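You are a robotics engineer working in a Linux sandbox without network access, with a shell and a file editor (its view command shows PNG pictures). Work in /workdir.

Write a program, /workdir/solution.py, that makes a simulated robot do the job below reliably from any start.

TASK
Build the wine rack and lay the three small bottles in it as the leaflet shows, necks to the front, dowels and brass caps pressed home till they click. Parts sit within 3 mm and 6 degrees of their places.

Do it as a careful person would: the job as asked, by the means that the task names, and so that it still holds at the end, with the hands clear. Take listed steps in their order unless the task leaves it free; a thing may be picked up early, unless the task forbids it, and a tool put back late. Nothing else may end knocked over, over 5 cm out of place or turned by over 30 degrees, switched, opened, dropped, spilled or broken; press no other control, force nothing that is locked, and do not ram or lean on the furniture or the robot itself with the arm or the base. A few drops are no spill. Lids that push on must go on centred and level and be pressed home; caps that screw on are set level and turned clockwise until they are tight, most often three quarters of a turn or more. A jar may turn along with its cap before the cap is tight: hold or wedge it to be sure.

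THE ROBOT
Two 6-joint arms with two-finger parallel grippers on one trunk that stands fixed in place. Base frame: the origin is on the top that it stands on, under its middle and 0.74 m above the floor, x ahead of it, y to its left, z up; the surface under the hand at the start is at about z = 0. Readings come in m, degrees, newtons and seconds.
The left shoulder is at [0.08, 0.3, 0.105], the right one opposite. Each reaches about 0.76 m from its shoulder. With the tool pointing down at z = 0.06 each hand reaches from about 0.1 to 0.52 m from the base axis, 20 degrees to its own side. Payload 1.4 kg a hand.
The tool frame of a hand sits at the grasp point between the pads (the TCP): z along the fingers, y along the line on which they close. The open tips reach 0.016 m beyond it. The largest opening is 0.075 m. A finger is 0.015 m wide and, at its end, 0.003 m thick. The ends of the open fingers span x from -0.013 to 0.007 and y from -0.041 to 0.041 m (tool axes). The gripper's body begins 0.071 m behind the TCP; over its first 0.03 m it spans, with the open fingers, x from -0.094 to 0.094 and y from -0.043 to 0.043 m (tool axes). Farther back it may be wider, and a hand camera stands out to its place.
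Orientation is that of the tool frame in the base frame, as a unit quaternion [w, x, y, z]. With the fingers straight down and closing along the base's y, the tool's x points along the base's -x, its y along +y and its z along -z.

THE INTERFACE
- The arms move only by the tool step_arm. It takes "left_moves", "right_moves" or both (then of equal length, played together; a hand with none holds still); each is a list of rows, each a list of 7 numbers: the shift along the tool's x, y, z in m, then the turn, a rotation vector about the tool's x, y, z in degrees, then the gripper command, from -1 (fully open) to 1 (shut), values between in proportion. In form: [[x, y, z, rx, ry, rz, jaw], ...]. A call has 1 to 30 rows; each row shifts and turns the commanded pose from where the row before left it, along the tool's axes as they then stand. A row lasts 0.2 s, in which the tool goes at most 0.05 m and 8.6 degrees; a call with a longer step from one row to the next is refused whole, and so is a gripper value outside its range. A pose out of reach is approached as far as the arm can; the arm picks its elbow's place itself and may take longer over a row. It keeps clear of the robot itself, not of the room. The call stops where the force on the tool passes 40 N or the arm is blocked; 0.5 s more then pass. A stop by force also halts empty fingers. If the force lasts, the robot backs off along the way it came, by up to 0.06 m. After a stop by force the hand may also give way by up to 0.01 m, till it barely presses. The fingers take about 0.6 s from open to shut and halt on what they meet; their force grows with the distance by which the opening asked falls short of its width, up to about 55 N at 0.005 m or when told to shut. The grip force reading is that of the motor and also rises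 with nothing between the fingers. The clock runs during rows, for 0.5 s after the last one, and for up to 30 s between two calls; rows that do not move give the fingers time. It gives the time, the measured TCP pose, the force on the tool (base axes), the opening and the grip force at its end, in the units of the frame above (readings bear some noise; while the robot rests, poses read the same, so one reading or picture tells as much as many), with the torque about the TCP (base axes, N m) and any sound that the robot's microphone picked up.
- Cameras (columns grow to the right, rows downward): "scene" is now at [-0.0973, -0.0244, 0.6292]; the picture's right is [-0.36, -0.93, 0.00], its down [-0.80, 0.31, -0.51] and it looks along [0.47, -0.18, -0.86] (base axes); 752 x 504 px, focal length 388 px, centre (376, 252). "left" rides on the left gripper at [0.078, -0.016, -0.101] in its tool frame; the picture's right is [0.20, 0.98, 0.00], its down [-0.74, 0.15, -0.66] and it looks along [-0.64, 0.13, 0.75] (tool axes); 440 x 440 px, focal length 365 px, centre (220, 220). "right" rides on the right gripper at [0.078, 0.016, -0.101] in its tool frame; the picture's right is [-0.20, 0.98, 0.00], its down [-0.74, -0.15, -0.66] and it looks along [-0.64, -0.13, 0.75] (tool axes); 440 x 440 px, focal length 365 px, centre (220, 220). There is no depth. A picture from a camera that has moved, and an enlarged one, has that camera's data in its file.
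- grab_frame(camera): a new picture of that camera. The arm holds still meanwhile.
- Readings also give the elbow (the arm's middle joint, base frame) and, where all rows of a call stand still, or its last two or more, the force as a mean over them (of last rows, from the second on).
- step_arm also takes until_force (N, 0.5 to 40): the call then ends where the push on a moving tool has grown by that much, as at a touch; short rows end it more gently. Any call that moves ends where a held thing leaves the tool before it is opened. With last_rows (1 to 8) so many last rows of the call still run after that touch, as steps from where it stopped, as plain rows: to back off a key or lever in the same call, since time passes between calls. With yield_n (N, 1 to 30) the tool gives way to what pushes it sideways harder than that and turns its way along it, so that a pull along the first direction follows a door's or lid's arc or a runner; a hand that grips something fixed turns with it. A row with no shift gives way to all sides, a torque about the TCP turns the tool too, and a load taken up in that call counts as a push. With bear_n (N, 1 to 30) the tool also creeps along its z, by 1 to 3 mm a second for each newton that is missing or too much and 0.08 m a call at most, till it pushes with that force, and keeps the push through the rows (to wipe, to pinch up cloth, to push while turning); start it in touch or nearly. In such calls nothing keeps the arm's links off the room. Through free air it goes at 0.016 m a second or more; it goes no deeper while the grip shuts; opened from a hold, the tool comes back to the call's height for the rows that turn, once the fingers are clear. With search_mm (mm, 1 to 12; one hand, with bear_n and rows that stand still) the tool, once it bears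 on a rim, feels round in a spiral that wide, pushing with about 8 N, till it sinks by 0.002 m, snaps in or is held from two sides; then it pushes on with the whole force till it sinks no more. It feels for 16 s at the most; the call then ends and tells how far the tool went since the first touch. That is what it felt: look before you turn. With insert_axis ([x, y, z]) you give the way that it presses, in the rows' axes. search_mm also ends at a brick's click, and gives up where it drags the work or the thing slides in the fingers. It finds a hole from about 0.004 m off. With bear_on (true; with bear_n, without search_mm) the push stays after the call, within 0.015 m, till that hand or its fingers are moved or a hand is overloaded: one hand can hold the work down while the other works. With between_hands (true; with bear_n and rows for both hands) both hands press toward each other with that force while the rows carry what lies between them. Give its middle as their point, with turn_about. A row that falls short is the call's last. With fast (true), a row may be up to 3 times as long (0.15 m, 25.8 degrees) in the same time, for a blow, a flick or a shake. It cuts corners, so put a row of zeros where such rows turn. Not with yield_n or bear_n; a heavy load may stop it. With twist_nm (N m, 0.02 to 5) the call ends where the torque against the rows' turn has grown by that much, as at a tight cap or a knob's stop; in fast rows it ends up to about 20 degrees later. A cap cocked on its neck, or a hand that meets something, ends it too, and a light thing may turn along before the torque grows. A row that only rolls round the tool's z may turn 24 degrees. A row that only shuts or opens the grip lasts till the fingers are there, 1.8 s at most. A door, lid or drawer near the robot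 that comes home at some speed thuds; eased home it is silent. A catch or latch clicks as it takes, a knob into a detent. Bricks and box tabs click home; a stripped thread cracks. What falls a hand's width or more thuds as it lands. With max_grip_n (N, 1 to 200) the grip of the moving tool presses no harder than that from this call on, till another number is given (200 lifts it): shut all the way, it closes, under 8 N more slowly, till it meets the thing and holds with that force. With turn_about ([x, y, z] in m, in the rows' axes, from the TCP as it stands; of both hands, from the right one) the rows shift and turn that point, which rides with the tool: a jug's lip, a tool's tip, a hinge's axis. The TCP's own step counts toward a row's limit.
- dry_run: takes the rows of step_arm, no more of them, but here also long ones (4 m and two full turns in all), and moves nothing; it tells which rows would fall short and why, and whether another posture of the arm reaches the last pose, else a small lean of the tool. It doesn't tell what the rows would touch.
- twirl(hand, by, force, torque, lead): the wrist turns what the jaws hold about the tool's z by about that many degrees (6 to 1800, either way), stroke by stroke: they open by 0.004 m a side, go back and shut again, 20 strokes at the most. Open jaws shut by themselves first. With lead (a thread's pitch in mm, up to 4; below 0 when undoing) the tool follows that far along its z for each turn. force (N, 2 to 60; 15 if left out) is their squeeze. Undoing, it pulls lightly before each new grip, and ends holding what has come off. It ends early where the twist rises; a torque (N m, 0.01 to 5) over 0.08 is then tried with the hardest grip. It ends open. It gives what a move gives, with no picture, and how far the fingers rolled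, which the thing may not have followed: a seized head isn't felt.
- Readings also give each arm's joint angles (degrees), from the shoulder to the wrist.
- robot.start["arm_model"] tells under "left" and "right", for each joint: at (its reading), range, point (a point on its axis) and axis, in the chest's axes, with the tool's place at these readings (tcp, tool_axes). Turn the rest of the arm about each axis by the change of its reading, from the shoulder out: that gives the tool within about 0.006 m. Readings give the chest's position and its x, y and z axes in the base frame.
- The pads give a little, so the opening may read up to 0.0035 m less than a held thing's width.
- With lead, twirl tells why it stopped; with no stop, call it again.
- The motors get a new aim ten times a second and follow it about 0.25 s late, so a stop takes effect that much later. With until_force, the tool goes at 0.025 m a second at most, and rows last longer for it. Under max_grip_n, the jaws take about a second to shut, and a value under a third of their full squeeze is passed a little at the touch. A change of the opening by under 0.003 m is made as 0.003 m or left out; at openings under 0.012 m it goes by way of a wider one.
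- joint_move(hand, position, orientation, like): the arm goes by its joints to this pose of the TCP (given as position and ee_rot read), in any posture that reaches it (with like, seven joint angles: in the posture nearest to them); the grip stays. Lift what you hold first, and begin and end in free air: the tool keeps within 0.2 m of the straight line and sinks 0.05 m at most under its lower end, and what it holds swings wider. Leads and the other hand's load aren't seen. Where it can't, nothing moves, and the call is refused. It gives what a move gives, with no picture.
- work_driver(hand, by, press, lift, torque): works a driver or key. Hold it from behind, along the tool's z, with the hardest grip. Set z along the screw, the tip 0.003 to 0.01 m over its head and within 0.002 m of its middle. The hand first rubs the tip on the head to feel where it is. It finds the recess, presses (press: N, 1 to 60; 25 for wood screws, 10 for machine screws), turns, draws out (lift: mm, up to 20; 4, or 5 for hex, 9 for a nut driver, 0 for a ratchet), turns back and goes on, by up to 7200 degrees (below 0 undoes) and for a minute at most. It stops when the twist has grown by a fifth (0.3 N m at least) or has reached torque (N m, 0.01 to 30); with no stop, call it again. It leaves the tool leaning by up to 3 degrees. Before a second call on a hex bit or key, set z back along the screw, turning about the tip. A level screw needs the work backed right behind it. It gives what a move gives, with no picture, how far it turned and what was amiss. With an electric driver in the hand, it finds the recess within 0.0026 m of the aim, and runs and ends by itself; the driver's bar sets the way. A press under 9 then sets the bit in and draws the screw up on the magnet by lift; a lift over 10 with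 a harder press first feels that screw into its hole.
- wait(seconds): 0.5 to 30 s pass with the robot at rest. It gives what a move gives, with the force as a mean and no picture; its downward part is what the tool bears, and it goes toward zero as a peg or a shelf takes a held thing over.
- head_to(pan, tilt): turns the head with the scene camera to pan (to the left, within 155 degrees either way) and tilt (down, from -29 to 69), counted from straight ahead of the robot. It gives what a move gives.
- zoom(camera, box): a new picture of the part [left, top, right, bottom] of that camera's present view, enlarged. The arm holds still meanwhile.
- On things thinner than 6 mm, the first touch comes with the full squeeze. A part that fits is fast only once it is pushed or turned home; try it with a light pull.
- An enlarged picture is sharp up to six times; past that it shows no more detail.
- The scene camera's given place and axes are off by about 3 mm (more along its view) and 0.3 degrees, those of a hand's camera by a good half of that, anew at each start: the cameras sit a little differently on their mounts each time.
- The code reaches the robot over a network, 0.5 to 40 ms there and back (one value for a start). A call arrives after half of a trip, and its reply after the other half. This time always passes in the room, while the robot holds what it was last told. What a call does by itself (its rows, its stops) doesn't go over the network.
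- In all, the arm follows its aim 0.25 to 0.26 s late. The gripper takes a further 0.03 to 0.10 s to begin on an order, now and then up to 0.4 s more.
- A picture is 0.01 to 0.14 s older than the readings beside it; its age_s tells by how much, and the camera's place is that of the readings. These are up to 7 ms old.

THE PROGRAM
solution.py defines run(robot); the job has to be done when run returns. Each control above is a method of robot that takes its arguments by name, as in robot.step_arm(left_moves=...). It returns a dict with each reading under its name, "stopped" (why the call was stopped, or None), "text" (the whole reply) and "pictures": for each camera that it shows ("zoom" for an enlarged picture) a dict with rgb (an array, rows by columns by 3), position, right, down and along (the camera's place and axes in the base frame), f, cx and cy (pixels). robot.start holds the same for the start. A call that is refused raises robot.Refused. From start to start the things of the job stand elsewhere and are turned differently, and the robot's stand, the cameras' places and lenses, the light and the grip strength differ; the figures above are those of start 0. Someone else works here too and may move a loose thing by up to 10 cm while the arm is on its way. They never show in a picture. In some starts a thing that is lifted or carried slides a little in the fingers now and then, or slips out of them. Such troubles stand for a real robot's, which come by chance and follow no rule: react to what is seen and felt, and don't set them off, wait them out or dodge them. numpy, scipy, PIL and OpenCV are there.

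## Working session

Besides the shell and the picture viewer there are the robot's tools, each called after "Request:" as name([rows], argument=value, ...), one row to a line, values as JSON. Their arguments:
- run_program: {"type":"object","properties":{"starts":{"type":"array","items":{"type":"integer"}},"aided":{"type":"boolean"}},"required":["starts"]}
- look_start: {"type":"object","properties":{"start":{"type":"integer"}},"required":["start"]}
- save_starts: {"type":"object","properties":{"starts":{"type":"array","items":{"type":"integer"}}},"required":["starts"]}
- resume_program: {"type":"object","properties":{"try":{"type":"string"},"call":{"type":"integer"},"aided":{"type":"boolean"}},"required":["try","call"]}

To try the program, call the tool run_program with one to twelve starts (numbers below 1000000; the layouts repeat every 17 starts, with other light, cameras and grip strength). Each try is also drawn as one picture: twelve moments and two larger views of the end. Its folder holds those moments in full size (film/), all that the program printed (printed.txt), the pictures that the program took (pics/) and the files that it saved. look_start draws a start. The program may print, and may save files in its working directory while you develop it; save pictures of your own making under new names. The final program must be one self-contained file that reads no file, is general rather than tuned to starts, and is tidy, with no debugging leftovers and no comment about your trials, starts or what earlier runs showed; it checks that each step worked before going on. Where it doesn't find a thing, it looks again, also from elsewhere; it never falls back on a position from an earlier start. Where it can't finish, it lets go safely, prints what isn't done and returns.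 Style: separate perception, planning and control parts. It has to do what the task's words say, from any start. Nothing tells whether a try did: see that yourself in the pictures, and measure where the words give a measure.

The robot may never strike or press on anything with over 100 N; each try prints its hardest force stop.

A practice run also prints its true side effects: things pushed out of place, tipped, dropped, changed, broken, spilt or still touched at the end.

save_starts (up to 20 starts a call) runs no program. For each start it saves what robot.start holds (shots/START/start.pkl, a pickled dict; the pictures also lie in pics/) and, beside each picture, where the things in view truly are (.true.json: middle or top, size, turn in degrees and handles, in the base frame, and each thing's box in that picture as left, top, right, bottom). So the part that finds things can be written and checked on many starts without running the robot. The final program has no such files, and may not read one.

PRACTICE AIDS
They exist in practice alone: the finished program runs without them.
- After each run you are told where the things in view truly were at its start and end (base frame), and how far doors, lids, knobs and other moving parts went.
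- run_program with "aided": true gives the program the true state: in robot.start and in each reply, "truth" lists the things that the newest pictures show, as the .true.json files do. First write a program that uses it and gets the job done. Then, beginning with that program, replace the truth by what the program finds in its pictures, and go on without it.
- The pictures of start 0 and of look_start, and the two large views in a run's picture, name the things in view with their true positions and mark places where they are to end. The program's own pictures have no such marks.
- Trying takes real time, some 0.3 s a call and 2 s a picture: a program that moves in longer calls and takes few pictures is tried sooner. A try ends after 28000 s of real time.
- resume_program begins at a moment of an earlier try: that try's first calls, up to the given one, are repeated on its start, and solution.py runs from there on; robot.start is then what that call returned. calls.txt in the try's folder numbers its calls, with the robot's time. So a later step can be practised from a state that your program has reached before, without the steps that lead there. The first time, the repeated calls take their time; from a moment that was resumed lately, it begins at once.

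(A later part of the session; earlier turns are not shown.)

```bash
cd /workdir; cat src/75_eyes.py src/80_skills.py src/90_job.py
```

```text
# ======================================================================================
# Perception: taking the pictures
# ======================================================================================

class Eyes:
    """Takes pictures with the three cameras and feeds them to the bench."""
    HEAD = {"pan": -12, "tilt": 55}

    def __init__(self, robot, bench, arms):
        self.robot, self.bench, self.arms, self.lenses = robot, bench, arms, {}
        for hand, arm in arms.items():
            view = View.of(robot.start["pictures"][hand])
            bench.cameras[hand].local, self.lenses[hand] = inv(arm.reading) @ view.T, view
            bench.accept(bench.match(view, hand, arm.linkage.fingers, arm.linkage.fingers))
        robot.head_to(**self.HEAD)

    def picture(self, camera, box=None):
        if box is None:
            view = self.lenses[camera] = View.of(self.robot.grab_frame(camera=camera)["pictures"][camera])
        else:
            view = View.of(self.robot.zoom(camera=camera, box=[int(edge) for edge in box])["pictures"]["zoom"])
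        if camera in self.arms:
            self.arms[camera].sense(view.T @ inv(self.bench.cameras[camera].local))
        else:
            self.bench.cameras[camera].local = view.T
        return view

    def box(self, camera, points, margin):
        """The part of a camera's view that takes in these points with a margin round them, or None for all of it."""
        lens, P = self.lenses[camera], apply(inv(self.bench.cameras[camera].pose), points)
        uv = lens.pixels(P)
        share = max(((np.ptp(uv, axis=0) + 2 * margin * lens.f / P[:, 2].mean()) / lens.size).max(), 1 / 6)
        size = np.round(lens.size * share)
        low = np.clip(np.round((uv.min(0) + uv.max(0) - size) / 2), 0, lens.size - size)
        return (*low, *(low + size)) if share < 0.8 else None

    def shot(self, camera, points=None):
        """A picture, a close one if points are given."""
        return self.picture(camera, None if points is None else self.box(camera, np.reshape(points, (-1, 3)), 25 * MM))

    def look(self, camera, points=None, slide=None):
        return self.bench.look(self.shot(camera, points), camera, slide)

    def mosaic(self):
        """One sharp picture of the whole work area from the scene camera."""
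        view = self.picture("scene")
        uv = view.pixels(apply(inv(view.T), list(product(*WORK_AREA.T, (0, 0.09)))))
        whole, size = view.crop(uv, 4).scaled(1000), np.array([94, 63]) * min(round(view.f / 131), 8)
        low, high = np.clip([uv.min(0) + 8, uv.max(0) - 8], 0, view.size).astype(int)
        starts = [np.linspace(a, max(b - step, a), -((a - b) // step)).astype(int) for a, b, step in zip(low, high, size)]
        for corner in product(*starts):
            whole.paste(self.picture("scene", (*corner, *(corner + size))))
        return whole


# ======================================================================================
# Control: picking, carrying, fitting and dragging, each checked by look or feel
# ======================================================================================

class Missed(Exception):
    """A step did not go as it should have."""


def above(T, height):
    return shift(z=height) @ T


class Skills:
    """What the hands can do with the parts."""

    def __init__(self, robot, bench):
        self.bench = bench
        self.arms = {hand: Arm(robot, hand, bench.linkages[hand]) for hand in SIDE}
        self.eyes = Eyes(robot, bench, self.arms)

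    def travel(self, arm, angles, gap=None):
        """Takes an arm through free air to these angles, with the other one parked."""
        for other in self.arms.values():
            if other is not arm and np.abs(other.angles - PARKED[other.hand]).max() > 5 * DEG:
                self.go(other, PARKED[other.hand])
        self.go(arm, angles, gap)

    def go(self, arm, angles, gap=None):
        load = np.zeros((0, 3)) if arm.load is None else apply(arm.load.offset, arm.load.shape.skin)
        legs = Planner(self.bench).way(arm.hand, arm.angles, angles, max(arm.gap, gap or 0), load)
        if legs is None:
            raise Missed("no free way")
        arm.anchor()
        arm.sweep(legs, jaw=None if gap is None else jaw_for(gap))
        self.feel(arm)

    def feel(self, arm):
        """Checks that the fingers still hold their load."""
        if arm.load and abs(arm.gap - arm.width) > 3 * MM:
            part, arm.load, arm.weight = arm.load, None, 0.0
            self.bench.lose(part)
            raise Missed(f"the {part.kind} slipped out")

    def see(self, arm, parts):
        self.expect(self.eyes.look(arm.hand), parts)

    @staticmethod
    def expect(support, parts):
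        """Checks that a look showed these parts where they were thought to be."""
        for part in parts:
            if support.get(part, 1) < SEEN:
                raise Missed(f"the {part.kind} is not where it was")

    def grip(self, part, hold):
        """Closes a hand on a part."""
        arm, grasp = self.arms[hold.hand], inv(part.pose) @ hold.tool
        self.travel(arm, arm.reach(above(hold.tool, Planner.HOVER)), hold.opening)
        self.see(arm, [part])
        if hold.slack < 6 * MM:
            tips = np.array([(0, 0, 15 * MM)])
            clear = max(apply(part.pose, part.shape.skin)[:, 2].max() + 6 * MM - apply(part.pose @ grasp, tips)[0, 2], 10 * MM)
            arm.glide(above(part.pose @ grasp, min(clear, Planner.HOVER)))
            self.see(arm, [part])
            arm.aim(part.pose @ grasp, tips, 1 * MM, False, 3)
        arm.glide(part.pose @ grasp)
        if norm(arm.tool[:3, 3] - (part.pose @ grasp)[:3, 3]) > 1.5 * MM:
            arm.glide(part.pose @ grasp, free=False)
        if norm(arm.tool[:3, 3] - (part.pose @ grasp)[:3, 3]) > 4 * MM:
            raise Missed(f"the fingers did not get down to the {part.kind}")
        arm.close(200)
        if not -4.5 * MM < arm.gap - hold.grasp.width < 2.5 * MM:
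            arm.open(hold.opening)
            raise Missed(f"the fingers missed the {part.kind}")
        arm.width = arm.gap
        return arm, grasp

    def pick(self, part, hold):
        part.reframe(hold.pose)
        arm, grasp = self.grip(part, hold)
        off = untwist(inv(arm.tool) @ part.pose @ grasp) * (1, 0, 1, 0, 1, 0)
        part.attach(arm.linkage, arm.tool @ twist(off) @ inv(grasp), spread([0.6, 0.3, 0.5], [0.7, 1.5, 1]), arm.tool)
        part.state, arm.load, arm.weight = "held", part, BOTTLE_WEIGHT * (part.kind in BOTTLES)
        arm.glide(above(arm.tool, Planner.HOVER), 0.08)
        self.check_load(arm)
        return arm

    def check_load(self, arm, points=None):
        """Finds how the load lies in the fingers, where it may have slid."""
        self.feel(arm)
        support = self.bench.follow(self.eyes.shot(arm.hand, points), arm.hand, arm.load)
        if support.get(arm.load, 0) < SEEN:
            raise Missed(f"the {arm.load.kind} has shifted in the fingers")
        return support

    def bring(self, arm, goals, height):
        """Carries the load to that height above the best of the goal poses; gives the hold there and what a look showed."""
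        part = arm.load
        for _ in range(3):
            before, planner = part.offset, Planner(self.bench, part)
            grasp = Grasp(inv(before), arm.width / MM + 1.5, 0)
            hold = planner.hold(arm.hand, grasp, [T for goal in goals for T in variants(part.kind, goal)])
            if hold is None:
                raise Missed(f"the {part.kind} cannot be set down as it is held")
            self.travel(arm, arm.reach(above(hold.tool, max(height, Planner.HOVER))))
            support = self.check_load(arm)
            if norm(apply(before, part.shape.skin) - apply(part.offset, part.shape.skin)).max() < 6 * MM:
                break
        return hold, support

    def release(self, arm, opening, parent, cov):
        """Opens the fingers and lifts them off."""
        arm.weight = 0.0
        arm.relax()
        part, T = arm.load, arm.load.pose
        arm.open(opening)
        part.attach(parent, T, cov)
        part.state, arm.load = "loose", None
        self.rise(arm)

    def rise(self, arm):
        for height in (Planner.HOVER, 0.6 * Planner.HOVER, 0.3 * Planner.HOVER):
            if joint_room(arm.linkage.solve(above(arm.tool, height))) > 0:
                return arm.glide(above(arm.tool, height), 0.08)

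    def lower(self, arm, T, give):
        """Lowers the load till it rests at T."""
        for _ in range(3):
            arm.glide(above(T, -give) @ inv(arm.load.offset), 0.02, free=False)
            if arm.load.pose[2, 3] < T[2, 3] + 0.7 * MM:
                break

    def put_down(self, arm, goals):
        """Sets the load down at one of these poses."""
        part, (hold, _) = arm.load, self.bring(arm, goals, 0)
        arm.glide(above(hold.pose, 5 * MM) @ inv(part.offset))
        self.lower(arm, hold.pose, 0.8 * MM)
        self.release(arm, hold.opening, None, spread(1, 1))
        self.bench.set_down(part, hold.pose, shifts=2)
        self.see(arm, [part])

    def entry(self, place, spin):
        """The pose in which a part just meets the plinth's hole or its pegs' tops."""
        home = self.bench.plinth.pose @ place.local @ spin
        if not place.pegs:
            return above(home, 12 * MM)
        tops = np.array([apply(peg.part.pose, peg.part.shape.length * EZ) for peg in place.pegs])
        swing = wrap(bearing(tops[1] - tops[0]) - bearing(home[:3, 0]), np.pi) if len(tops) > 1 else 0
        return pose(rot(EZ, swing) @ home[:3, :3], tops.mean(0))

    def fit(self, arm, place):
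        """Puts the load in its place in the rack."""
        part, plinth = arm.load, self.bench.plinth
        home = plinth.pose @ place.local
        rise = 14 * MM if part.kind in BOTTLES else self.entry(place, np.eye(4))[2, 3] - home[2, 3]
        hold, support = self.bring(arm, [home], rise + 15 * MM)
        self.expect(support, [plinth])
        spin = inv(home) @ hold.pose
        if part.kind in BOTTLES:
            self.lay(arm, place, spin)
        else:
            self.thread(arm, place, spin)
            self.seat(arm, place, spin)
        self.release(arm, hold.opening, plinth, spread(1, 1.5))
        self.see(arm, [part])
        place.part, part.state = part, "fitted"

    def lay(self, arm, place, spin):
        """Lowers a bottle into its notches."""
        part, plinth = arm.load, self.bench.plinth
        ends = apply(part.offset, [(0, 0, 35 * MM), (0, 0, 155 * MM)])
        arm.glide(above(plinth.pose @ place.local @ spin, 12 * MM) @ inv(part.offset), 0.04)
        self.check_load(arm)
        self.eyes.look("scene", apply(part.pose, part.shape.skin))
        arm.glide(above(plinth.pose @ place.local @ spin, 5 * MM) @ inv(part.offset), 0.04)
        arm.aim(plinth.pose @ place.local @ spin @ inv(part.offset), ends, 1 * MM, False, 3)
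        self.lower(arm, plinth.pose @ place.local @ spin, 1.5 * MM)

    def thread(self, arm, place, spin):
        """Gets the load's holes over their pegs, or a dowel into its hole."""
        def tool(height):
            return shift(*aside) @ above(self.entry(place, spin), height) @ inv(part.offset)

        def depth():
            return self.entry(place, spin)[2, 3] - apply(part.pose, place.mouths)[:, 2].max()

        part = arm.load
        for attempt in range(8):
            aside = 1.0 * MM * (attempt > 1) * rot(EZ, 2.4 * attempt) @ EX
            arm.glide(tool(6 * MM), 0.05)
            if depth() > -3 * MM:
                arm.glide(tool(7 * MM), 0.05)
            if attempt % 2 == 0:
                spots = apply(self.entry(place, spin), np.r_[place.mouths - 10 * MM * EZ, place.mouths + 25 * MM * EZ])
                self.expect(self.check_load(arm, spots), [peg.part for peg in place.pegs])
                self.eyes.look("scene", spots)
            drop, _ = arm.aim(tool(-0.5 * MM), apply(part.offset, place.mouths), 0.6 * MM)
            arm.land(drop, 5.5 * MM)
            if 1 * MM < depth() < 3.5 * MM:
                arm.push(above(arm.tool, -3 * MM), part.offset[:3, 3], 3)
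            if depth() > 3.5 * MM:
                return
            arm.glide(above(arm.tool, 5 * MM))
        raise Missed(f"the {part.kind} does not go in")

    def seat(self, arm, place, spin):
        """Slides the load down, and presses it home if it is to click."""
        part, entry = arm.load, self.entry(place, spin)
        home = above(entry, (self.bench.plinth.pose @ place.local)[2, 3] - entry[2, 3])
        tool, foot, arm.clicked = home @ inv(part.offset), part.offset[:3, 3], False
        if not place.clicks:
            arm.glide(above(tool, -0.5 * MM), 0.04, free=False)
        for force in (5, 11, 17, 24, 31) if place.clicks else (2, 5, 9):
            if arm.clicked if place.clicks else part.pose[2, 3] - home[2, 3] < 1.2 * MM:
                break
            arm.push(tool, foot, force)

    def drag(self, rail, hold, target):
        """Drags the plinth to a level pose by a rail that is on it."""
        plinth = self.bench.plinth
        arm, _ = self.grip(rail, hold)
        for _ in range(12):
            start = plinth.pose
            way, swing = target[:3, 3] - start[:3, 3], wrap(bearing(target[:3, 0]) - bearing(start[:3, 0]))
            if norm(way[:2]) < 8 * MM and abs(swing) < 3 * DEG:
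                break
            way *= min(1, 0.05 / norm(way)) * np.array([1, 1, 0])
            swing = np.clip(swing, -24 * DEG, 24 * DEG) * (norm(target[:2, 3] - start[:2, 3]) < 25 * MM)
            effort = DRAG / np.hypot(norm(way), DRAG_RADIUS * swing)
            held = inv(arm.tool) @ start
            goal = shift(*way) @ start @ turn(EZ, swing)
            arm.haul(goal @ inv(held), held[:3, 3], np.r_[effort * way, 0, 0, effort * DRAG_RADIUS ** 2 * swing], 0.05)
            arm.relax()
            now = arm.tool @ held
            plinth.attach(None, level(*now[:2, 3], 0, bearing(now[:3, 0])), spread([4, 4, 0.1], [0.03, 0.03, 3]))
            for part in self.bench.known():
                if part.parent is plinth:
                    part.doubt(spread(0.3, 1))
            if self.eyes.look("scene", apply(plinth.pose, plinth.shape.skin), slide=[plinth]).get(plinth, 1) < SEEN:
                break
        arm.open(hold.opening)
        self.rise(arm)
        self.see(arm, [plinth])


# ======================================================================================
# The job
# ======================================================================================

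# Tool poses (x, y, z in m, heading and lean in degrees) from which the hands' cameras overlook the bench
OUTLOOKS = {"right": [(0.27, -0.12, 0.15, 50, 15), (0.24, -0.03, 0.16, 75, 30), (0.27, -0.26, 0.15, -30, 12)],
            "left": [(0.24, 0.2, 0.16, -30, 15), (0.32, 0.2, 0.16, -85, 15)]}


class Job:
    """Decides what to do next from the state of the bench, and mends what goes wrong."""
    MOST_TROUBLES = 20

    def __init__(self, robot):
        self.bench, self.steps = Bench(), leaflet()
        self.skills = Skills(robot, self.bench)
        self.arms, self.eyes = self.skills.arms, self.skills.eyes
        self.tried, self.troubles, self.drags = {part: [] for part in self.bench.parts}, 0, 0
        self.bench.plinth.local = turn(EZ, -135 * DEG)

    def survey(self):
        """Finds all parts with the scene camera, with the arms out of its way."""
        bench = self.bench
        for arm in self.arms.values():
            if np.abs(arm.angles - PARKED[arm.hand]).max() > 5 * DEG:
                self.skills.go(arm, PARKED[arm.hand])
        self.arms["right"].sweep([ASIDE["right"]])
        bench.review(self.eyes.mosaic(), "scene")
        self.arms["right"].sweep([[*ASIDE["right"][-2::-1], PARKED["right"]]])

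    def calibrate(self):
        for hand, outlooks in OUTLOOKS.items():
            arm = self.arms[hand]
            for *point, heading, lean in outlooks:
                self.skills.travel(arm, arm.reach(shift(*point) @ tool_turn(heading * DEG, lean * DEG)))
                self.eyes.look(hand)

    def facing(self):
        """The plinth's pose for building: between the boards, with its front to the robot."""
        boards = [board.pose for board in self.bench.known(*BOARDS)]
        x, y = np.mean([T[:2, 3] for T in boards], 0)
        target, now = level(x - 0.04, y, 0, np.mean([bearing(T[:, 0]) for T in boards]) - np.pi / 2), self.bench.plinth.pose
        near = norm(now[:2, 3] - target[:2, 3]) < 35 * MM and abs(bearing((inv(target) @ now)[:, 0])) < 10 * DEG
        return None if near or self.drags > 3 else target

    def carry(self, part, goals, place=None):
        """Makes the next move of a part's route to one of the goal poses; tells whether there is a route."""
        _, start, end, last = Planner(self.bench, part).route(goals, place is not None, self.tried[part])
        if start is None:
            return False
        self.tried[part].append((start.hand, start.grasp))
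        arm = self.skills.pick(part, start)
        if last and place:
            self.skills.fit(arm, place)
        else:
            self.skills.put_down(arm, [end.pose])
        return True

    def clear(self, part, keep_out):
        """Moves a loose part out of these circles."""
        goals = Planner(self.bench, part).resting_places(part.middle, True, 8, keep_out)
        return bool(goals) and self.carry(part, goals)

    def advance(self):
        """Does the next piece of work; tells whether there was any."""
        bench, plinth = self.bench, self.bench.plinth
        places = next((free for step in self.steps if (free := [place for place in step if not place.part])), None)
        if places is None:
            return False
        target = None if any(part.state == "fitted" for part in bench.known(*BOTTLES)) else self.facing()
        course = drag_course(plinth.pose, target)
        for part in bench.known("post", "cap", *RAILS):
            skin = apply(part.pose, part.shape.skin)
            if part.state == "loose" and part.parent is not plinth and min(plinth.shape.distance(apply(inv(T), skin)).min() for T in course) < 8 * MM:
                if self.clear(part, [(T[:3, 3], 0.175) for T in (course[0], course[-1])]):
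                    return True
        handles = [part for part in bench.known(*RAILS) if part.state == "fitted"]
        if target is not None and handles:
            self.drags += 1
            hold = Planner(bench, handles[0]).handle(course)
            if hold:
                self.skills.drag(handles[0], hold, target)
            return True
        if places[0].kind in ("dowel", "post", "cap"):
            places.sort(key=lambda place: -norm((plinth.pose @ place.local)[:2, 3] - (0.06, -0.3)))
        for place in places:
            home = plinth.pose @ place.local
            loose = [part for part in bench.known(place.kind) if part.state == "loose"]
            for part in sorted(loose, key=lambda part: (part.parent is not plinth, not part.upright, norm(part.middle - home[:3, 3]))):
                if self.carry(part, [home], place):
                    return True
        raise Missed(f"no way to fit a {places[0].kind}")

    def recover(self):
        for arm in self.arms.values():
            arm.relax()
            self.skills.rise(arm)
            if arm.load:
                self.skills.put_down(arm, Planner(self.bench, arm.load).resting_places(arm.load.middle, True, 8))
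        self.survey()

    def work(self):
        while self.troubles < self.MOST_TROUBLES:
            try:
                if not self.advance():
                    break
            except (Missed, Blocked) as trouble:
                print(f"Trouble: {trouble}")
                self.troubles += 1
                self.recover()
        for arm in self.arms.values():
            self.skills.go(arm, PARKED[arm.hand])


def run(robot):
    job = Job(robot)
    job.survey()
    job.calibrate()
    job.work()
```

```bash
cd /workdir; cat src/60_plan.py
```

```text
# ======================================================================================
# Planning: free room, grasps, routes by way of resting places, and ways through the air
# ======================================================================================

def sheet(low, high, step=12):
    """Points all over the faces of a box given in mm."""
    X = np.array(list(product(*(np.linspace(a, b, int((b - a) / step) + 2) for a, b in zip(low, high)))))
    return X[((X == low) | (X == high)).any(1)] * MM


FINGER_SKIN = np.concatenate([FINGERS[1].skin, FINGERS[-1].skin])
FINGER_SIDES = np.repeat([EY, -EY], len(FINGER_SKIN) // 2, 0)
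FINGER_TIPS = FINGER_SKIN[:, 2] > -30 * MM
BALL = unit(sheet((-1, -1, -1), (1, 1, 1), 1.5))
HAND_SKIN = {hand: np.concatenate([sheet((-97, -42, -85), (7, 42, -54)), sheet((-72, -28, -150), (-16, 28, -85), 20),
                                   np.array([83, -16 * s, -108]) * MM + 15 * MM * BALL,
                                   line_samples((0, -0.016 * s, -0.105), (0.07, -0.016 * s, -0.105), 10 * MM)[0],
                                   np.array([-44, 0, -166]) * MM + 42 * MM * BALL]) for hand, s in SIDE.items()}


class Relief:
    """The heights of all things over a millimetre grid, widened by several margins."""
    CORNER, SIZE, MARGINS = np.array([-0.35, -0.95]), (1200, 1600), (1, 3, 6, 12)

    def __init__(self, bench, without=()):
        pieces = []
        for part in bench.known():
            if part not in without and part.state != "held":
                pieces += self.pieces(part.shape, part.pose)
        for s in SIDE.values():
            pieces += self.pieces(Shape(cylinders=[(0.04, 0, 0.14)]), shift(0.06, 0.3 * s))
        pieces += self.pieces(Shape(cylinders=[(0.05, 0, 0.9)]), np.eye(4))
        heights = np.pad(np.zeros(np.array(self.SIZE) - 200, np.int16), 100, constant_values=900)
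        for X in sorted(pieces, key=lambda X: X[:, 2].max()):
            outline = cv2.convexHull(self.cells(X)[:, ::-1].astype(np.int32))
            cv2.fillConvexPoly(heights, outline, int(round(X[:, 2].max() / MM)))
        self.maps = [cv2.dilate(heights, cv2.getStructuringElement(cv2.MORPH_ELLIPSE, (2 * r + 1,) * 2)) for r in self.MARGINS]
        self.lowest = cv2.erode(heights, np.ones((13, 13), np.uint8))

    @staticmethod
    def pieces(shape, T):
        for low, high in shape.boxes:
            cuts = np.linspace(low[2], high[2], int((high[2] - low[2]) / (20 * MM) * (T[2, 2] < 0.99)) + 2)
            for a, b in zip(cuts, cuts[1:]):
                yield apply(T, list(product((low[0], high[0]), (low[1], high[1]), (a, b))))
        for radius, *ends in shape.cylinders:
            yield apply(T, np.concatenate([circle_samples((0, 0, z), radius, 4 * MM)[0] for z in ends]))

    def cells(self, X):
        return np.clip((X[..., :2] - self.CORNER) / MM + 0.5, 0, np.array(self.SIZE) - 1).astype(int)

    def over(self, X, margin):
        """How far the lowest of these points is above things that are widened by the margin (mm)."""
        return (X[:, 2] - self.maps[self.MARGINS.index(margin)][tuple(self.cells(X).T)] * MM).min()

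    def flat(self, X):
        """The height of the level top that carries all these points with room to spare, or None."""
        cells = tuple(self.cells(X).T)
        return self.lowest[cells].min() * MM if self.maps[-1][cells].max() <= self.lowest[cells].min() + 1 else None


class Grasp:
    """A tool pose in a part's frame, the width it holds, and how poor it is for carrying and for fitting."""

    def __init__(self, tool, width, cost, risk=0.0):
        self.tool, self.width, self.cost, self.risk = tool, width * MM, cost, risk


def finger_reach(lean, way):
    """How far the fingers' ends reach from the TCP in a direction of the frame that they lean in."""
    return (apply(tool_turn(0, lean * DEG), FINGER_SKIN[FINGER_TIPS]) @ way).max()


def side_grasp(height, radius, lean, cost, risk):
    """Takes a round part from its side, with the fingers ending short of what it lies on."""
    way = np.sign(lean) * EX
    depth = min(radius - 0.8, 9) * MM - finger_reach(lean, way)
    return Grasp(shift(*(depth * way + height * MM * EZ)) @ tool_turn(0, lean * DEG), 2 * radius, cost, risk)


@cache
def grasps(kind):
    if kind in RAILS:
        places = {"top back rail": [(-34, 0), (34, 0)], "top neck rail": [(-24, 0), (24, 0)]}.get(kind, [(0, 0)])
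        return [Grasp(shift(x * MM, 0, 2.5 * MM + finger_reach(lean, -EZ)) @ tool_turn(0, lean * DEG), 24, cost + ((lean - 15) / 25) ** 2)
                for x, cost in places + [(-72, 1.5), (72, 2)] for lean in (-15, 0, 10, 20, 30, 40)]
    if kind in BOTTLES:
        return [side_grasp(72, 26, side * 90 + lean, ((lean - 12) / 25) ** 2, 0) for side in (1, -1) for lean in (-15, 0, 12, 24, 36, 48)]
    radius, holds = {"dowel": (5.9, [(38, 5.9), (24, 5.9), (10, 5.9)]), "post": (12, [(40, 12), (68, 6), (25, 12)]), "cap": (10.3, [(8, 10.3)])}[kind]
    found = []
    for lean in (-30, -15, 0, 15, 25, 35, 45):
        height = {"dowel": 37 * MM, "post": 45 * MM, "cap": 2.5 * MM + finger_reach(lean, -EZ)}[kind]
        found.append(Grasp(shift(z=height) @ tool_turn(0, lean * DEG), 2 * radius, 0.3 * (lean / 30) ** 2, ((lean - 15) / 20) ** 2))
    for rank, (height, radius) in enumerate(holds):
        found += [side_grasp(height, radius, lean, 0.5 + 0.3 * rank, 12) for lean in (-105, -90, -70, -52, -46, -40, 58, 64, 75, 90, 110)]
    if kind == "dowel":
        by_ends = turn(EY, np.pi / 2) @ shift(-24 * MM, 0, 10.6 * MM)
        found += [Grasp(by_ends @ shift(y=side * aside * MM) @ tool_turn(side * np.pi / 2, 0), 48, 0.8 + aside / 6, np.inf)
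                  for side in (1, -1) for aside in (0, 3.5)]
    return found


def variants(kind, T):
    """The poses that look the same as T."""
    if not isinstance(SHAPES[kind], Turned):
        return [T, T @ turn(EZ, np.pi)]
    poses = []
    for S in [T] + [T @ shift(z=SHAPES[kind].length) @ turn(EX, np.pi)] * (kind == "dowel"):
        if abs(S[2, 2]) < 0.85:
            poses += [S @ turn(EZ, bearing(S[2]) + a + b) for a in (0, np.pi) for b in np.array([0, -12, 12]) * DEG]
        elif S[2, 2] > 0:
            poses += [S @ turn(EZ, a - bearing(S[:, 0])) for a in np.arange(0, 360, 15) * DEG]
    return poses


def drag_course(start, target):
    """The plinth's poses on its way to a target, if it has one: it is shifted first and then turned."""
    if target is None:
        return [start]
    moved = shift(*target[:3, 3] - start[:3, 3]) @ start
    return [blend(start, moved, k) for k in (0, 0.5)] + [blend(moved, target, k) for k in np.linspace(0, 1, 9)]


class Hold:
    """One way to have a part at a pose in a hand: the tool's pose there, and the room left beside each finger."""

    def __init__(self, hand, grasp, pose, slack, cost):
        self.hand, self.grasp, self.pose, self.slack, self.cost = hand, grasp, pose, slack, cost
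        self.tool, self.opening = pose @ grasp.tool, min(grasp.width + 2 * slack, FULL_GAP)


class Planner:
    """Plans for one part on the bench as it is known now."""
    HOVER = 45 * MM

    def __init__(self, bench, part=None):
        self.bench, self.part, self.relief = bench, part, Relief(bench, [part])

    def angles(self, hand, T, room=3 * DEG):
        angles = self.bench.linkages[hand].solve(T, 0)
        return angles if joint_room(angles) > room else None

    def own_room(self, hand, angles, T):
        """How far the hand keeps from its own upper arm and from the other arm."""
        X, (_, shoulder, elbow) = apply(T, HAND_SKIN[hand][::2]), forward(hand, angles)[1][:3]
        share = np.clip((X - shoulder) @ (elbow - shoulder) / norm(elbow - shoulder) ** 2, 0, 1)
        room = min(norm(X - shoulder - share[:, None] * (elbow - shoulder)).min() - 0.052, (154 * DEG - angles[2]) * 0.25)
        return min([room] + [shape.distance(apply(S, X)).min() for shape, S in self.others[hand] if norm(apply(S, T[:3, 3])) < 0.45])

    @cached_property
    def others(self):
        return {hand: [(shape, inv(T)) for shape, T in self.bench.linkages[other].body(PARKED[other])[2:]] for hand, other in zip(SIDE, reversed(SIDE))}

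    def hold(self, hand, grasp, poses):
        """The best hold with this grasp among the poses, or None."""
        ranked, best = [], None
        for P in poses:
            T = P @ grasp.tool
            low = self.angles(hand, T) if T[2, 2] < -0.35 and abs(T[2, 1]) < 0.3 else None
            high = None if low is None else self.angles(hand, shift(z=self.HOVER) @ T, 1.5 * DEG)
            if high is not None:
                cramp = max(14 * DEG - min(joint_room(low), joint_room(high) + 3 * DEG), 0) / (9 * DEG)
                stretch = max(50 * DEG - high[2], 0) / (20 * DEG)
                span = (norm(T[:2, 3] - (0.06, 0.3 * SIDE[hand])) - 0.29) / 0.22
                ranked.append((cramp ** 2 + stretch ** 2 + span ** 2 + 0.3 * (hand == "left") + 0.2 * low[5] ** 2 + 0.6 * (low[4] - np.pi / 2) ** 2 + 20 * T[2, 1] ** 2, P, low))
        for cost, P, angles in sorted(ranked, key=lambda entry: entry[0]):
            if best and best.cost <= cost:
                break
            T = P @ grasp.tool
            body = apply(T, HAND_SKIN[hand])
            if self.relief.over(body, 6) < 3 * MM:
                continue
            cost += float(self.relief.over(body, 12) < 8 * MM) + 1.5 * (body[:, 0].min() < 0.085)
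            for slack, margin, extra in ((9, 6, 0), (7, 3, 0.4), (4.5, 3, 1), (4, 1, 2.5), (2.5, 1, 5)):
                fingers = apply(T, FINGER_SKIN + FINGER_SIDES * (grasp.width / 2 + slack * MM))
                if self.relief.over(fingers[FINGER_TIPS], margin) > -1.5 * MM and self.relief.over(fingers[~FINGER_TIPS], 3) > 2 * MM:
                    if (not best or cost + extra < best.cost) and self.own_room(hand, angles, T) > 8 * MM:
                        best = Hold(hand, grasp, P, slack * MM, cost + extra)
                    break
        return best

    def holds(self, T, keys=None):
        """The best hold of the part at T for each hand and grasp that has one."""
        poses = variants(self.part.kind, T)
        found = {key: self.hold(*key, poses) for key in (product(SIDE, grasps(self.part.kind)) if keys is None else keys)}
        return {key: hold for key, hold in found.items() if hold}

    def resting_places(self, near, upright, count, keep_out=()):
        """Poses in which the part can rest on a free level top, spread out round a point."""
        shape, found = self.part.shape, []
        if not isinstance(shape, Turned):
            turns = [turn(EZ, yaw) for yaw in np.arange(0, 180, 30) * DEG]
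        else:
            lying = shift(-shape.length / 2, 0, shape.radius) @ turn(EY, np.pi / 2)
            turns = [np.eye(4)] if upright else [turn(EZ, yaw) @ lying for yaw in np.arange(0, 180 if self.part.kind == "dowel" else 360, 45) * DEG]
        spots = np.array(list(product(np.arange(0.15, 0.47, 0.015), np.arange(-0.52, 0.34, 0.015))))
        spots = spots[np.argsort(norm(spots - near[:2]))]
        for centre, radius in keep_out:
            spots = spots[norm(spots - centre[:2]) > radius + shape.reach * (not upright)]
        while len(spots) and count:
            heights = [self.relief.flat(apply(shift(*spots[0]) @ S, shape.skin[::3])) for S in turns]
            poses = [shift(*spots[0], z) @ S for S, z in zip(turns, heights) if z is not None and z < 17 * MM]
            spots = spots[norm(spots - spots[0]) > (0.055 if poses else 0)]
            found, count = found + poses, count - bool(poses)
        return found

    def route(self, goals, fitting, avoid=()):
        """The first move of the best way to one of the goal poses: the holds at its start and end, and whether it is the last."""
        def moves(starts, ends, risky):
            return [(starts[key].cost + hold.cost + key[1].cost + (key[1].risk if risky else 0), starts[key], hold)
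                    for key, hold in ends.items() if key in starts]

        def least(entries):
            return min(entries, key=lambda entry: entry[0], default=(np.inf, None, None, False))

        first = self.holds(self.part.pose)
        for key, hold in first.items():
            hold.cost += sum(2 * (tried == key) + 0.8 * (tried[0] == key[0]) for tried in avoid)
        lasts = [self.holds(T) for T in goals]
        best = least([(*move, True) for ends in lasts for move in moves(first, ends, fitting)])
        between, step = (self.part.middle + goals[0][:3, 3]) / 2, 4.5
        stages = []
        for upright in (True, False) if isinstance(self.part.shape, Turned) else (False,):
            if best[0] < (step + 1.5) * (1 if upright or not stages else 2) or upright and self.part.kind in BOTTLES:
                continue
            fresh = [self.holds(T) for T in self.resting_places(between, upright, 12 if upright else 6)]
            for holds in fresh:
                rest = least([move for ends in lasts for move in moves(holds, ends, fitting)])[0]
                rest = min([rest] + [least(moves(holds, onward, False))[0] + step + left for onward, left in stages])
                best = least([best] + [(cost + step + rest, start, end, False) for cost, start, end in moves(first, holds, False)])
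                stages += [(holds, rest)] * upright
        return best

    def handle(self, course):
        """The hold on a fitted rail by which the plinth can be dragged farthest along a course."""
        def cost(hold):
            reached = [self.angles(hold.hand, T @ inv(course[0]) @ hold.tool, 8 * DEG) is not None for T in course]
            return hold.cost + 8 * abs(hold.tool[2, 0]) + 30 * abs(hold.grasp.tool[0, 3]) + 3 * np.sum(~np.cumprod(reached, dtype=bool))

        kind = self.part.kind
        holds = [self.hold(hand, grasp, [T]) for hand, grasp, T in product(SIDE, grasps(kind), variants(kind, self.part.pose))]
        return min(filter(None, holds), key=cost, default=None)

    def free(self, hand, path, gap, load, margin, height):
        """Whether the hand and its load keep that high above all things along a path of angles."""
        skin = np.concatenate([FINGER_SKIN[::2] + FINGER_SIDES[::2] * gap / 2, HAND_SKIN[hand], load])
        for a, b in zip(path, path[1:]):
            for angles in np.linspace(a, b, int(np.abs(b - a).max() / (2.5 * DEG)) + 2)[1:]:
                T = self.bench.linkages[hand].at(angles)
                if self.relief.over(apply(T, skin), margin) < height or self.own_room(hand, angles, T) < 4 * MM:
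                    return False
        return True

    def climb(self, hand, angles, gap, load):
        """Angles of poses ever higher above this one; the tool leans outward where it has to."""
        T, steps, lean = self.bench.linkages[hand].at(angles), [angles], 0
        across = np.cross(T[:3, 3] - (0.06, 0.3 * SIDE[hand], T[2, 3]), EZ)
        while len(steps) < 9 and lean < 50 * DEG:
            above = self.angles(hand, pose(rot(unit(across), lean) @ T[:3, :3], T[:3, 3] + 0.025 * len(steps) * EZ))
            if above is None or above[2] < 25 * DEG:
                lean += 6 * DEG
            elif lean and not self.free(hand, [steps[-1], above], gap, load, 3, 2 * MM):
                break
            else:
                steps.append(above)
        return steps

    def way(self, hand, start, goal, gap, load=np.zeros((0, 3))):
        """Legs of angles from start to goal: up, across and down; None if there is no free way."""
        ups, downs = (self.climb(hand, angles, gap, load) for angles in (start, goal))
        for margin, height in ((12, 14 * MM), (6, 6 * MM)):
            for i, j in sorted(product(range(len(ups)), range(len(downs))), key=lambda pair: sum(pair) + 0.1 * np.ptp(pair)):
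                for via in ([], [0.5 * (ups[i] + downs[j]) + np.array([0, -10, -8, 8, 0, 0]) * DEG]):
                    across = [ups[i], *via, downs[j]]
                    if min(map(joint_room, across[1:-1]), default=1) > 0 and self.free(hand, [ups[i], *across], gap, load, margin, height):
                        return [leg for leg in (ups[1:i + 1], across[1:], downs[:j][::-1]) if leg]
        return None
```

```bash
cd /workdir; cat src/55_bench.py; cat dev/hooks.py
```

```text
# ======================================================================================
# Perception: what is known of the bench
# ======================================================================================

SEEN = 0.38
SEARCH_ORDER = [(BOARDS, 0.4), (["plinth"], 0.5), (["leaflet"], 0.45), (BOTTLES, 0.45), (RAILS, 0.6),
                (["cap"], 0.55), (["post"], 0.55), (["dowel"], 0.48)]


class Bench:
    """The kit's parts, the arms and the cameras, kept up to date from pictures."""

    def __init__(self):
        self.belief = Belief()
        self.linkages = {hand: Linkage(self.belief, hand) for hand in SIDE}
        self.cameras = {hand: Frame(self.belief, self.linkages[hand], np.eye(4), spread([1.2, 1.2, 2], 0.15)) for hand in SIDE}
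        self.cameras["scene"] = Frame(self.belief, None, np.eye(4), spread([3, 3, 5], 0.3))
        self.parts = [Part(self.belief, kind, SHAPES[kind]) for kind in KIT]
        self.plinth = self.parts[KIT.index("plinth")]

    def known(self, *kinds):
        return [part for part in self.parts if part.state != "lost" and (not kinds or part.kind in kinds)]

    def lost(self, *kinds):
        return [part for part in self.parts if part.state == "lost" and (not kinds or part.kind in kinds)]

    def lose(self, part):
        part.attach(None, part.pose, np.zeros((6, 6)))
        part.state = "lost"

    def ground(self, xy, without=None):
        """The height of what lies under these places."""
        height = np.zeros(len(xy))
        for part in self.known(*TOPS):
            x, y, _ = apply(inv(part.pose), np.c_[xy[:, :2], height]).T / MM
            for x0, x1, half, top in TOPS[part.kind] if part is not without else ():
                height[(x > x0) & (x < x1) & (abs(y) < half) & (height < top * MM)] = top * MM
        return height

    def set_down(self, part, T, eye=None, shifts=3.0, yaw=3.0):
        """Lets a part come to rest near T: it sinks or rises on the ray from the eye, or else straight."""
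        way = EZ if eye is None else (eye - T[:3, 3]) / (eye[2] - T[2, 3])
        for _ in range(2):
            skin = apply(T, part.shape.skin)
            ground = np.zeros(len(skin)) if part.kind in TOPS else self.ground(skin)
            T = shift(*way * np.percentile(ground - skin[:, 2], 99)) @ T
        upright = T[2, 2] > 0.995
        sure = np.ptp(ground) == 0 and upright or part.kind == "cap" and upright
        lying = isinstance(part.shape, Turned) and T[2, 2] < 0.85
        flat = lying and np.ptp(ground) == 0 and abs(T[2, 2]) < 0.05
        tilt, rise = (0.05, 0.15) if sure else (1.5, 0.7) if flat or part.kind in BOTTLES else (8, 3) if lying else (2.5, 2.5)
        part.attach(None, T, spread([shifts, shifts, rise], [tilt, tilt, 2.5 * yaw if lying else yaw]), shift(*apply(T, part.shape.middle)))

    def covers(self, camera, without=()):
        """What may hide things from a camera, as shapes, poses and margins."""
        pieces = [(part.shape, part.pose, 0.0) for part in self.known() if part not in without]
        for hand, linkage in self.linkages.items():
            if hand == camera:
                pieces += [(PALM, linkage.pose, 3 * MM)]
                pieces += [(finger.shape, finger.pose, 1.2 * MM) for finger in linkage.fingers if finger not in without]
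            else:
                pieces += [(shape, T, 8 * MM) for shape, T in linkage.body(linkage.angles)]
        return pieces

    def match(self, view, camera, parts, slide=(), without=()):
        return align(self.belief, view, self.cameras[camera], parts, self.covers(camera, [*parts, *without]), slide)

    def accept(self, match):
        self.belief.mean, self.belief.cov = match.mean, match.cov

    def around(self, view, camera, part):
        return view.crop(view.pixels(apply(inv(self.cameras[camera].pose) @ part.pose, part.shape.skin)), 45)

    def shown(self, view, camera, part):
        """The share of a part's outline that the picture would show."""
        back = inv(self.cameras[camera].pose)
        covers = [(shape, back @ T, grow) for shape, T, grow in self.covers(camera, [part])]
        M = back @ part.pose
        P = apply(M, part.shape.outline(inv(M)[:3, 3], part.shape.reach / 8)[0])
        return np.mean(view.inside(view.pixels(P)) & (P[:, 2] > 0.02) & uncovered(P, covers))

    def look(self, view, camera, slide=None):
        """Takes in a picture; tells for each part that it shows well enough how well its edges were met.

        The parts in slide (by default all that are not held) may lie far off, all by the same amount.
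        """
        slide = [part for part in self.parts if part.state != "held"] if slide is None else slide
        back, parts = inv(self.cameras[camera].pose), []
        for part in self.known():
            P = apply(back @ part.pose, part.shape.skin)
            if (view.inside(view.pixels(P)) & (P[:, 2] > 0.02)).sum() > 3:
                parts.append(part)
                part.doubt(spread([0.12, 0.12, 0.03], 0.03))
        if camera in SIDE:
            parts += self.linkages[camera].fingers
            self.belief.loosen(self.linkages[camera].rest, spread(0.12, 0.04))
        support, astray = {}, []
        for last in (False, False, True):
            if parts:
                match = self.match(view, camera, parts, slide, astray)
                support.update({part: match.support[part] for part in parts if match.seen[part] > 10})
                poor = [part for part in parts if support.get(part, 1) < SEEN and part.kind != "finger"]
                if not poor or last:
                    self.accept(match)
                    break
                astray += poor
                parts = [part for part in parts if part not in astray]
        return support

    def follow(self, view, hand, part):
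        """Takes in a picture of a held part, which has either stayed as it was in the fingers or slid."""
        mean, cov, tool = self.belief.mean.copy(), self.belief.cov.copy(), self.linkages[hand].pose
        skin = apply(part.offset, part.shape.skin)
        for shifts, swing in ((1.5, 2.5), (6, 12)):
            part.doubt(spread([shifts / 2, 0.1, shifts], [0.2, swing, 0.2]), tool)
            match = self.match(view, hand, [part], [part])
            if match.support[part] > 0.55:
                break
        moved = apply(part.local @ twist(match.mean[part.block]), part.shape.skin) - skin
        near = norm(skin) < 50 * MM
        if norm(np.cross(moved, unit(skin - self.cameras[hand].local[:3, 3])))[near].max() < 1.3 * MM:
            self.belief.mean, self.belief.cov = mean, cov
        elif match.support[part] > SEEN:
            self.accept(match)
        return self.look(view, hand)

    def overlaps(self, part):
        skin = apply(part.pose, 0.7 * part.shape.skin + 0.3 * part.shape.middle)
        others = [other for other in self.known() if other is not part and (other.kind in BOARDS) == (part.kind in BOARDS)]
        return any(np.mean(other.shape.distance(apply(inv(other.pose), skin)) < -1.5 * MM) > 0.08 for other in others)

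    def put(self, view, camera, part, T, board=None):
        """Supposes a lost part at T, free or in a board's seat; tells whether it could be seen there."""
        if board:
            part.attach(board, T, spread([1, 1, 0.4], 1))
        else:
            self.set_down(part, T, self.cameras[camera].pose[:3, 3])
        return self.shown(view, camera, part) > 0.25 and not self.overlaps(part)

    def test(self, search, view, camera, part, T, board=None):
        """How well a lost part fits the picture near T, and the match."""
        for _ in range(2):
            if not self.put(view, camera, part, T, board):
                return 0.0, None
            close = self.around(view, camera, part)
            match = self.match(close, camera, [part])
            T = part.linear(match.mean)[0]
            if board or match.support[part] < 0.35:
                break
        if part.shape.reach > 50 * MM or board:
            return match.support[part], match
        seen = self.cameras[camera].pose @ inv(self.cameras[camera].linear(match.mean)[0]) @ T
        return search.merit(close, part.shape, seen, self.covers(camera, [part])), match

    def trials(self, search, view, camera, kind):
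        """Poses that are worth testing for a lost part, each with the board whose seat it is."""
        part, (board_kind, seats) = self.lost(kind)[0], SLOTS.get(kind, ("", []))
        seats = [(board.pose @ T, board) for board in self.known(board_kind) for T in seats]
        found = [seat for seat in seats if search.tint(kind, seat[0]) > 0.5]
        for group in stances(kind):
            free = ((T, None) for T in islice(search.propose(kind, group), 30) if self.put(view, camera, part, T))
            found += islice(free, len(self.lost(kind)) + 3)
        return found

    def search(self, view, camera):
        """Looks for the lost parts all over a picture, the large ones first."""
        search, explained = Search(view, self.cameras[camera].pose, self.ground), []
        for kinds, least in SEARCH_ORDER:
            if not self.lost(*kinds):
                continue
            search.back = inv(self.cameras[camera].pose)
            for part in self.known():
                if part not in explained:
                    explained.append(part)
                    search.explain(part.shape, part.pose, self.covers(camera, [part]))
                    if part.kind in ["leaflet", *BOTTLES]:
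                        search.block(part.shape, part.pose)
            trials = [(kind, *trial) for kind in kinds if self.lost(kind) for trial in self.trials(search, view, camera, kind)]
            merits = [self.test(search, view, camera, self.lost(kind)[0], T, board)[0] + 0.1 * bool(board) + 0.05 * T[2, 2]
                      for kind, T, board in trials]
            self.dbg = [(k, np.round(T[:3, 3] * 1e3).tolist(), round(float(m), 2)) for (k, T, _), m in zip(trials, merits)]
            for index in np.argsort(merits)[::-1]:
                kind, T, board = trials[index]
                if merits[index] > 0.7 * least and self.lost(kind):
                    part = self.lost(kind)[0]
                    merit, match = self.test(search, view, camera, part, T, board)
                    if merit > least:
                        self.accept(match)
                        part.state, part.merit = "loose", merit

    def review(self, view, camera):
        """Drops the parts that a picture does not show where they were, and searches it for all that are lost."""
        for _ in range(2):
            support, facing = self.look(view, camera), self.plinth.pose[:, 0]
            adrift = self.plinth.state == "lost" or support.get(self.plinth, 1) < SEEN
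            for part in self.known():
                if support.get(part, 1) < SEEN and not (adrift and part.parent is self.plinth):
                    self.lose(part)
            self.search(view, camera)
            if facing @ self.plinth.pose[:, 0] < 0:
                self.plinth.reframe(self.plinth.pose @ turn(EZ, np.pi))
            if not adrift or all(part.parent is not self.plinth for part in self.parts):
                break




# ---------------- development hooks ----------------
import pickle, time, os, sys, traceback, functools, glob
np.set_printoptions(precision=1, suppress=True, linewidth=200)
NAMES = {'limestone plinth': 'plinth', 'two bottle back rail': 'low back rail', 'two bottle neck rail': 'low neck rail', 'one bottle back rail': 'top back rail', 'one bottle neck rail': 'top neck rail', 'brass post cap': 'cap', 'rack post': 'post', 'beech dowel': 'dowel', 'small rose bottle': 'rose', 'small merlot bottle': 'merlot', 'small chardonnay bottle': 'chardonnay'}
class Dev:
    n = 0; t = 0; robot = None; depth = 0; pics = 0; truth = []; log = None; job = None; heard = []
def say(*a):
    if Dev.log is None: Dev.log = open('dev.txt', 'a')
    print('%d %.0fs' % (Dev.n, Dev.t), ' ' * Dev.depth, *a, file=Dev.log); Dev.log.flush()
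class Proxy:
    def __getattr__(self, name):
        if name.startswith('__'): raise AttributeError(name)
        if name in ('start', 'Refused'): return getattr(Dev.robot, name)
        def call(**kw):
            r = getattr(Dev.robot, name)(**kw)
            Dev.n += 1; Dev.t = r.get('t', Dev.t); Dev.last = r if 't' in r else Dev.last
            if r.get('truth'): Dev.truth = r['truth']
            for l in r['text'].splitlines():
                if l.startswith('heard'): say('!!', l)
            if r.get('stopped'): say('!! stopped', r['stopped'])
            s = dict(r); s['pictures'] = {c: {k: v for k, v in p.items() if k != 'rgb'} for c, p in r.get('pictures', {}).items()}
            with open('log.pkl', 'ab') as f: pickle.dump((Dev.n, name, kw, s), f)
            return r
        return call
def pname(p): return p.kind.replace(' rail', '').replace(' ', '_') + (str([q for q in Dev.job.bench.parts if q.kind == p.kind].index(p)) if p.kind in ('dowel', 'post', 'cap') else '')
def short(a):
    if isinstance(a, Part): return pname(a) + str(np.round(a.middle * 1e3).astype(int))
    if isinstance(a, Hold): return 'hold(%s lean %d x %d z %d slack %.0f cost %.1f head %d)' % (a.hand, np.degrees(np.arctan2(a.grasp.tool[0, 2], -a.grasp.tool[2, 2])), a.grasp.tool[0, 3] * 1e3, a.grasp.tool[2, 3] * 1e3, a.slack * 1e3, a.cost, np.degrees(bearing(-a.tool[:, 0])))
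    if isinstance(a, Arm): return a.hand
    if isinstance(a, Place): return 'place(%s %d %d)' % (a.kind, a.local[0, 3] * 1e3, a.local[1, 3] * 1e3)
    return ''
def trace(cls, name, after=None, quiet=False):
    f = getattr(cls, name)
    @functools.wraps(f)
    def g(self, *a, **k):
        if not quiet: say(name, *map(short, a))
        Dev.depth += 1
        try: r = f(self, *a, **k)
        except (Missed, Blocked) as e:
            if not getattr(e, 'said', 0): say('** ', type(e).__name__, e); e.said = 1
            raise
        finally: Dev.depth -= 1
        if after: say(' ' + name + ':', after(self, r, *a, **k))
        return r
    setattr(cls, name, g)
def rel(p):
    pl = Dev.job.bench.plinth; T = inv(pl.pose) @ p.pose
    return '%s at %s ax %s' % (pname(p), T[:3, 3] * 1e3, np.degrees(T[:2, 2]) if p.kind not in BOTTLES else np.degrees(T[[0, 2], 2])) + (' yaw %.1f' % np.degrees(wrap(bearing(T[:, 0]), np.pi)) if p.kind in RAILS else '')
def terr(p):
    c = [q for q in Dev.truth if NAMES.get(q['name']) == p.kind and norm(p.middle - q['centre']) < .02]
    return 'err %s' % ((p.middle - min(c, key=lambda q: norm(p.middle - q['centre']))['centre']) * 1e3) if c else ''
def state(arm):
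    return 'F %s gap %.1f ' % (np.array(Dev.last[arm.hand + '_force']), arm.gap * 1e3) + (rel(arm.load) + ' ' + terr(arm.load) if arm.load else 'tool %s' % (arm.tool[:3, 3] * 1e3))
def inhand(arm):
    T = inv(arm.load.offset); return 'inhand %s lean %.1f roll %.1f' % (T[:3, 3] * 1e3, np.degrees(np.arctan2(T[0, 2], -T[2, 2])), np.degrees(T[1, 2]))
_look = Bench.look
def look(self, view, camera, slide=None):
    before = {p: p.middle for p in self.known()}; t = time.process_time()
    if Dev.keep: pickle.dump((self, camera, slide, View(view.rgb, view.f, view.c, view.T)), open('look%03d.pkl' % Dev.n, 'wb'))
    s = _look(self, view, camera, slide); t = time.process_time() - t
    out = []
    for p, v in s.items():
        if p.kind == 'finger':
            if v < .5: out.append('fin %.2f' % v)
        elif p.state == 'held' or v < .6 or norm(p.middle - before[p]) > .001 or len(s) < 6:
            out.append('%s %.2f' % (pname(p), v) + (' d%s' % ((p.middle - before[p]) * 1e3) if norm(p.middle - before[p]) > .0005 else ''))
    say('look', camera, 'f%d n%d cpu%.1f' % (view.f, len(s), t), '|'.join(out))
    im = view.rgb.copy(); back = inv(self.cameras[camera].pose)
    parts = self.known() + (self.linkages[camera].fingers if camera in SIDE else [])
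    cov = [(a, back @ b, c) for a, b, c in self.covers(camera, parts)]; Ms = [(p.shape, back @ p.pose, 0.) for p in parts]
    for i, (sh, M, _) in enumerate(Ms):
        P = apply(M, sh.skin)
        if not (view.inside(view.pixels(P)) & (P[:, 2] > .02)).any(): continue
        X, D, W = visible_edges(view, sh, M, Ms[:i] + Ms[i + 1:] + cov, 4)
        for u in np.round(project_edges(view, M, X, D)[0]).astype(int): im[u[1], u[0]] = (0, 255, 255)
    cv2.imwrite('v%03d.jpg' % Dev.n, im[..., ::-1], [cv2.IMWRITE_JPEG_QUALITY, 93, cv2.IMWRITE_JPEG_SAMPLING_FACTOR, cv2.IMWRITE_JPEG_SAMPLING_FACTOR_444])
    return s
Bench.look = look
def errors(job):
    out = []
    for q in Dev.truth:
        c = job.bench.known(NAMES.get(q['name'], '?'))
        if c:
            p = min(c, key=lambda p: norm(p.middle - q['centre'])); e = (p.middle - q['centre']) * 1e3
            if norm(e) > 4: out.append('%s %s' % (pname(p), e))
    return ' '.join(out)
for n in ('grip', 'put_down', 'thread', 'drag', 'lay'): trace(Skills, n)
trace(Skills, 'fit', lambda s, r, arm, place: rel(place.part) + ' ' + terr(place.part) + ' plinth ' + terr(s.bench.plinth) if place.part else 'NOT PLACED')
trace(Skills, 'seat', lambda s, r, arm, *a: state(arm), True)
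trace(Skills, 'check_load', lambda s, r, arm, *a: inhand(arm) + ' ' + terr(arm.load), True)
trace(Arm, 'close', lambda s, r, *a: state(s), True)
trace(Arm, 'land', lambda s, r, *a: state(s), True)
trace(Arm, 'push', lambda s, r, *a: '%.0f ' % a[2] + state(s), True)
trace(Arm, 'haul', lambda s, r, T, *a: 'miss %s %.1fdeg ' % ((T[:3, 3] - s.tool[:3, 3]) * 1e3, np.degrees(untwist(T @ inv(s.tool))[5])) + state(s), True)
trace(Arm, 'aim', lambda s, r, *a, **k: 'off %.1f ' % (r[1] * 1e3) + state(s), True)
trace(Job, 'survey', lambda s, r: 'lost %s ' % [p.kind for p in s.bench.lost()] + errors(s))
trace(Job, 'calibrate', lambda s, r: ' '.join('%s off %s cam %s' % (h, np.degrees(s.bench.belief.mean[s.bench.linkages[h].offsets]), s.bench.belief.mean[s.bench.cameras[h].block][:3] * 1e3) for h in SIDE))
trace(Job, 'recover')
_advance = Job.advance
class Stop(Exception): pass
def advance(self):
    tried, self.tried = self.tried, {}
    for v in self.eyes.lenses.values(): v.cache = {}; v.__dict__.pop('tone', None)
    with open('state%03d.pkl' % Dev.n, 'wb') as f: pickle.dump({'job': self, 'n': Dev.n}, f)
    self.tried = tried
    done = sum(bool(p.part) for s in self.steps for p in s)
    say('== advance', done, 'cpu %.0f' % time.process_time(), errors(self))
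    if done >= CFG.get('stop', 99) or self.troubles >= CFG.get('troubles', 99): raise Stop()
    return _advance(self)
Job.advance = advance
class Unp(pickle.Unpickler):
    def find_class(self, m, n): return globals()[n] if n in globals() and isinstance(globals()[n], type) and not m.startswith(('numpy', 'scipy')) else super().find_class(m, n)
_run = run
def run(robot):
    Dev.robot, Dev.last, Dev.keep = robot, robot.start, CFG.get('keep')
    if __name__ not in sys.modules or not hasattr(sys.modules[__name__], 'Job'):
        import types; m = types.ModuleType(__name__); m.__dict__.update(globals()); sys.modules[__name__] = m
    try:
        if robot.start.get('t', 1) > 0 and 'resume' in CFG:
            d = Unp(open(CFG['resume'], 'rb')).load(); job = Dev.job = d['job']; Dev.n = d['n']
            job.tried = {p: [] for p in job.bench.parts}; job.troubles = 0
            for p in job.bench.parts: p.shape = SHAPES[p.kind]
            if 'exec' in CFG: exec(CFG['exec'], globals(), {'job': job})
            job.work()
        else:
            init = Job.__init__
            def hooked(self, r): Dev.job = self; init(self, r)
            Job.__init__ = hooked
            _run(Proxy())
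    except Stop: pass
    except Exception: say(traceback.format_exc()); print(traceback.format_exc()[-600:])
    job = Dev.job
    print('done', sum(bool(p.part) for s in job.steps for p in s), 'troubles', job.troubles, 't', Dev.t, 'cpu %.0f' % time.process_time())
```

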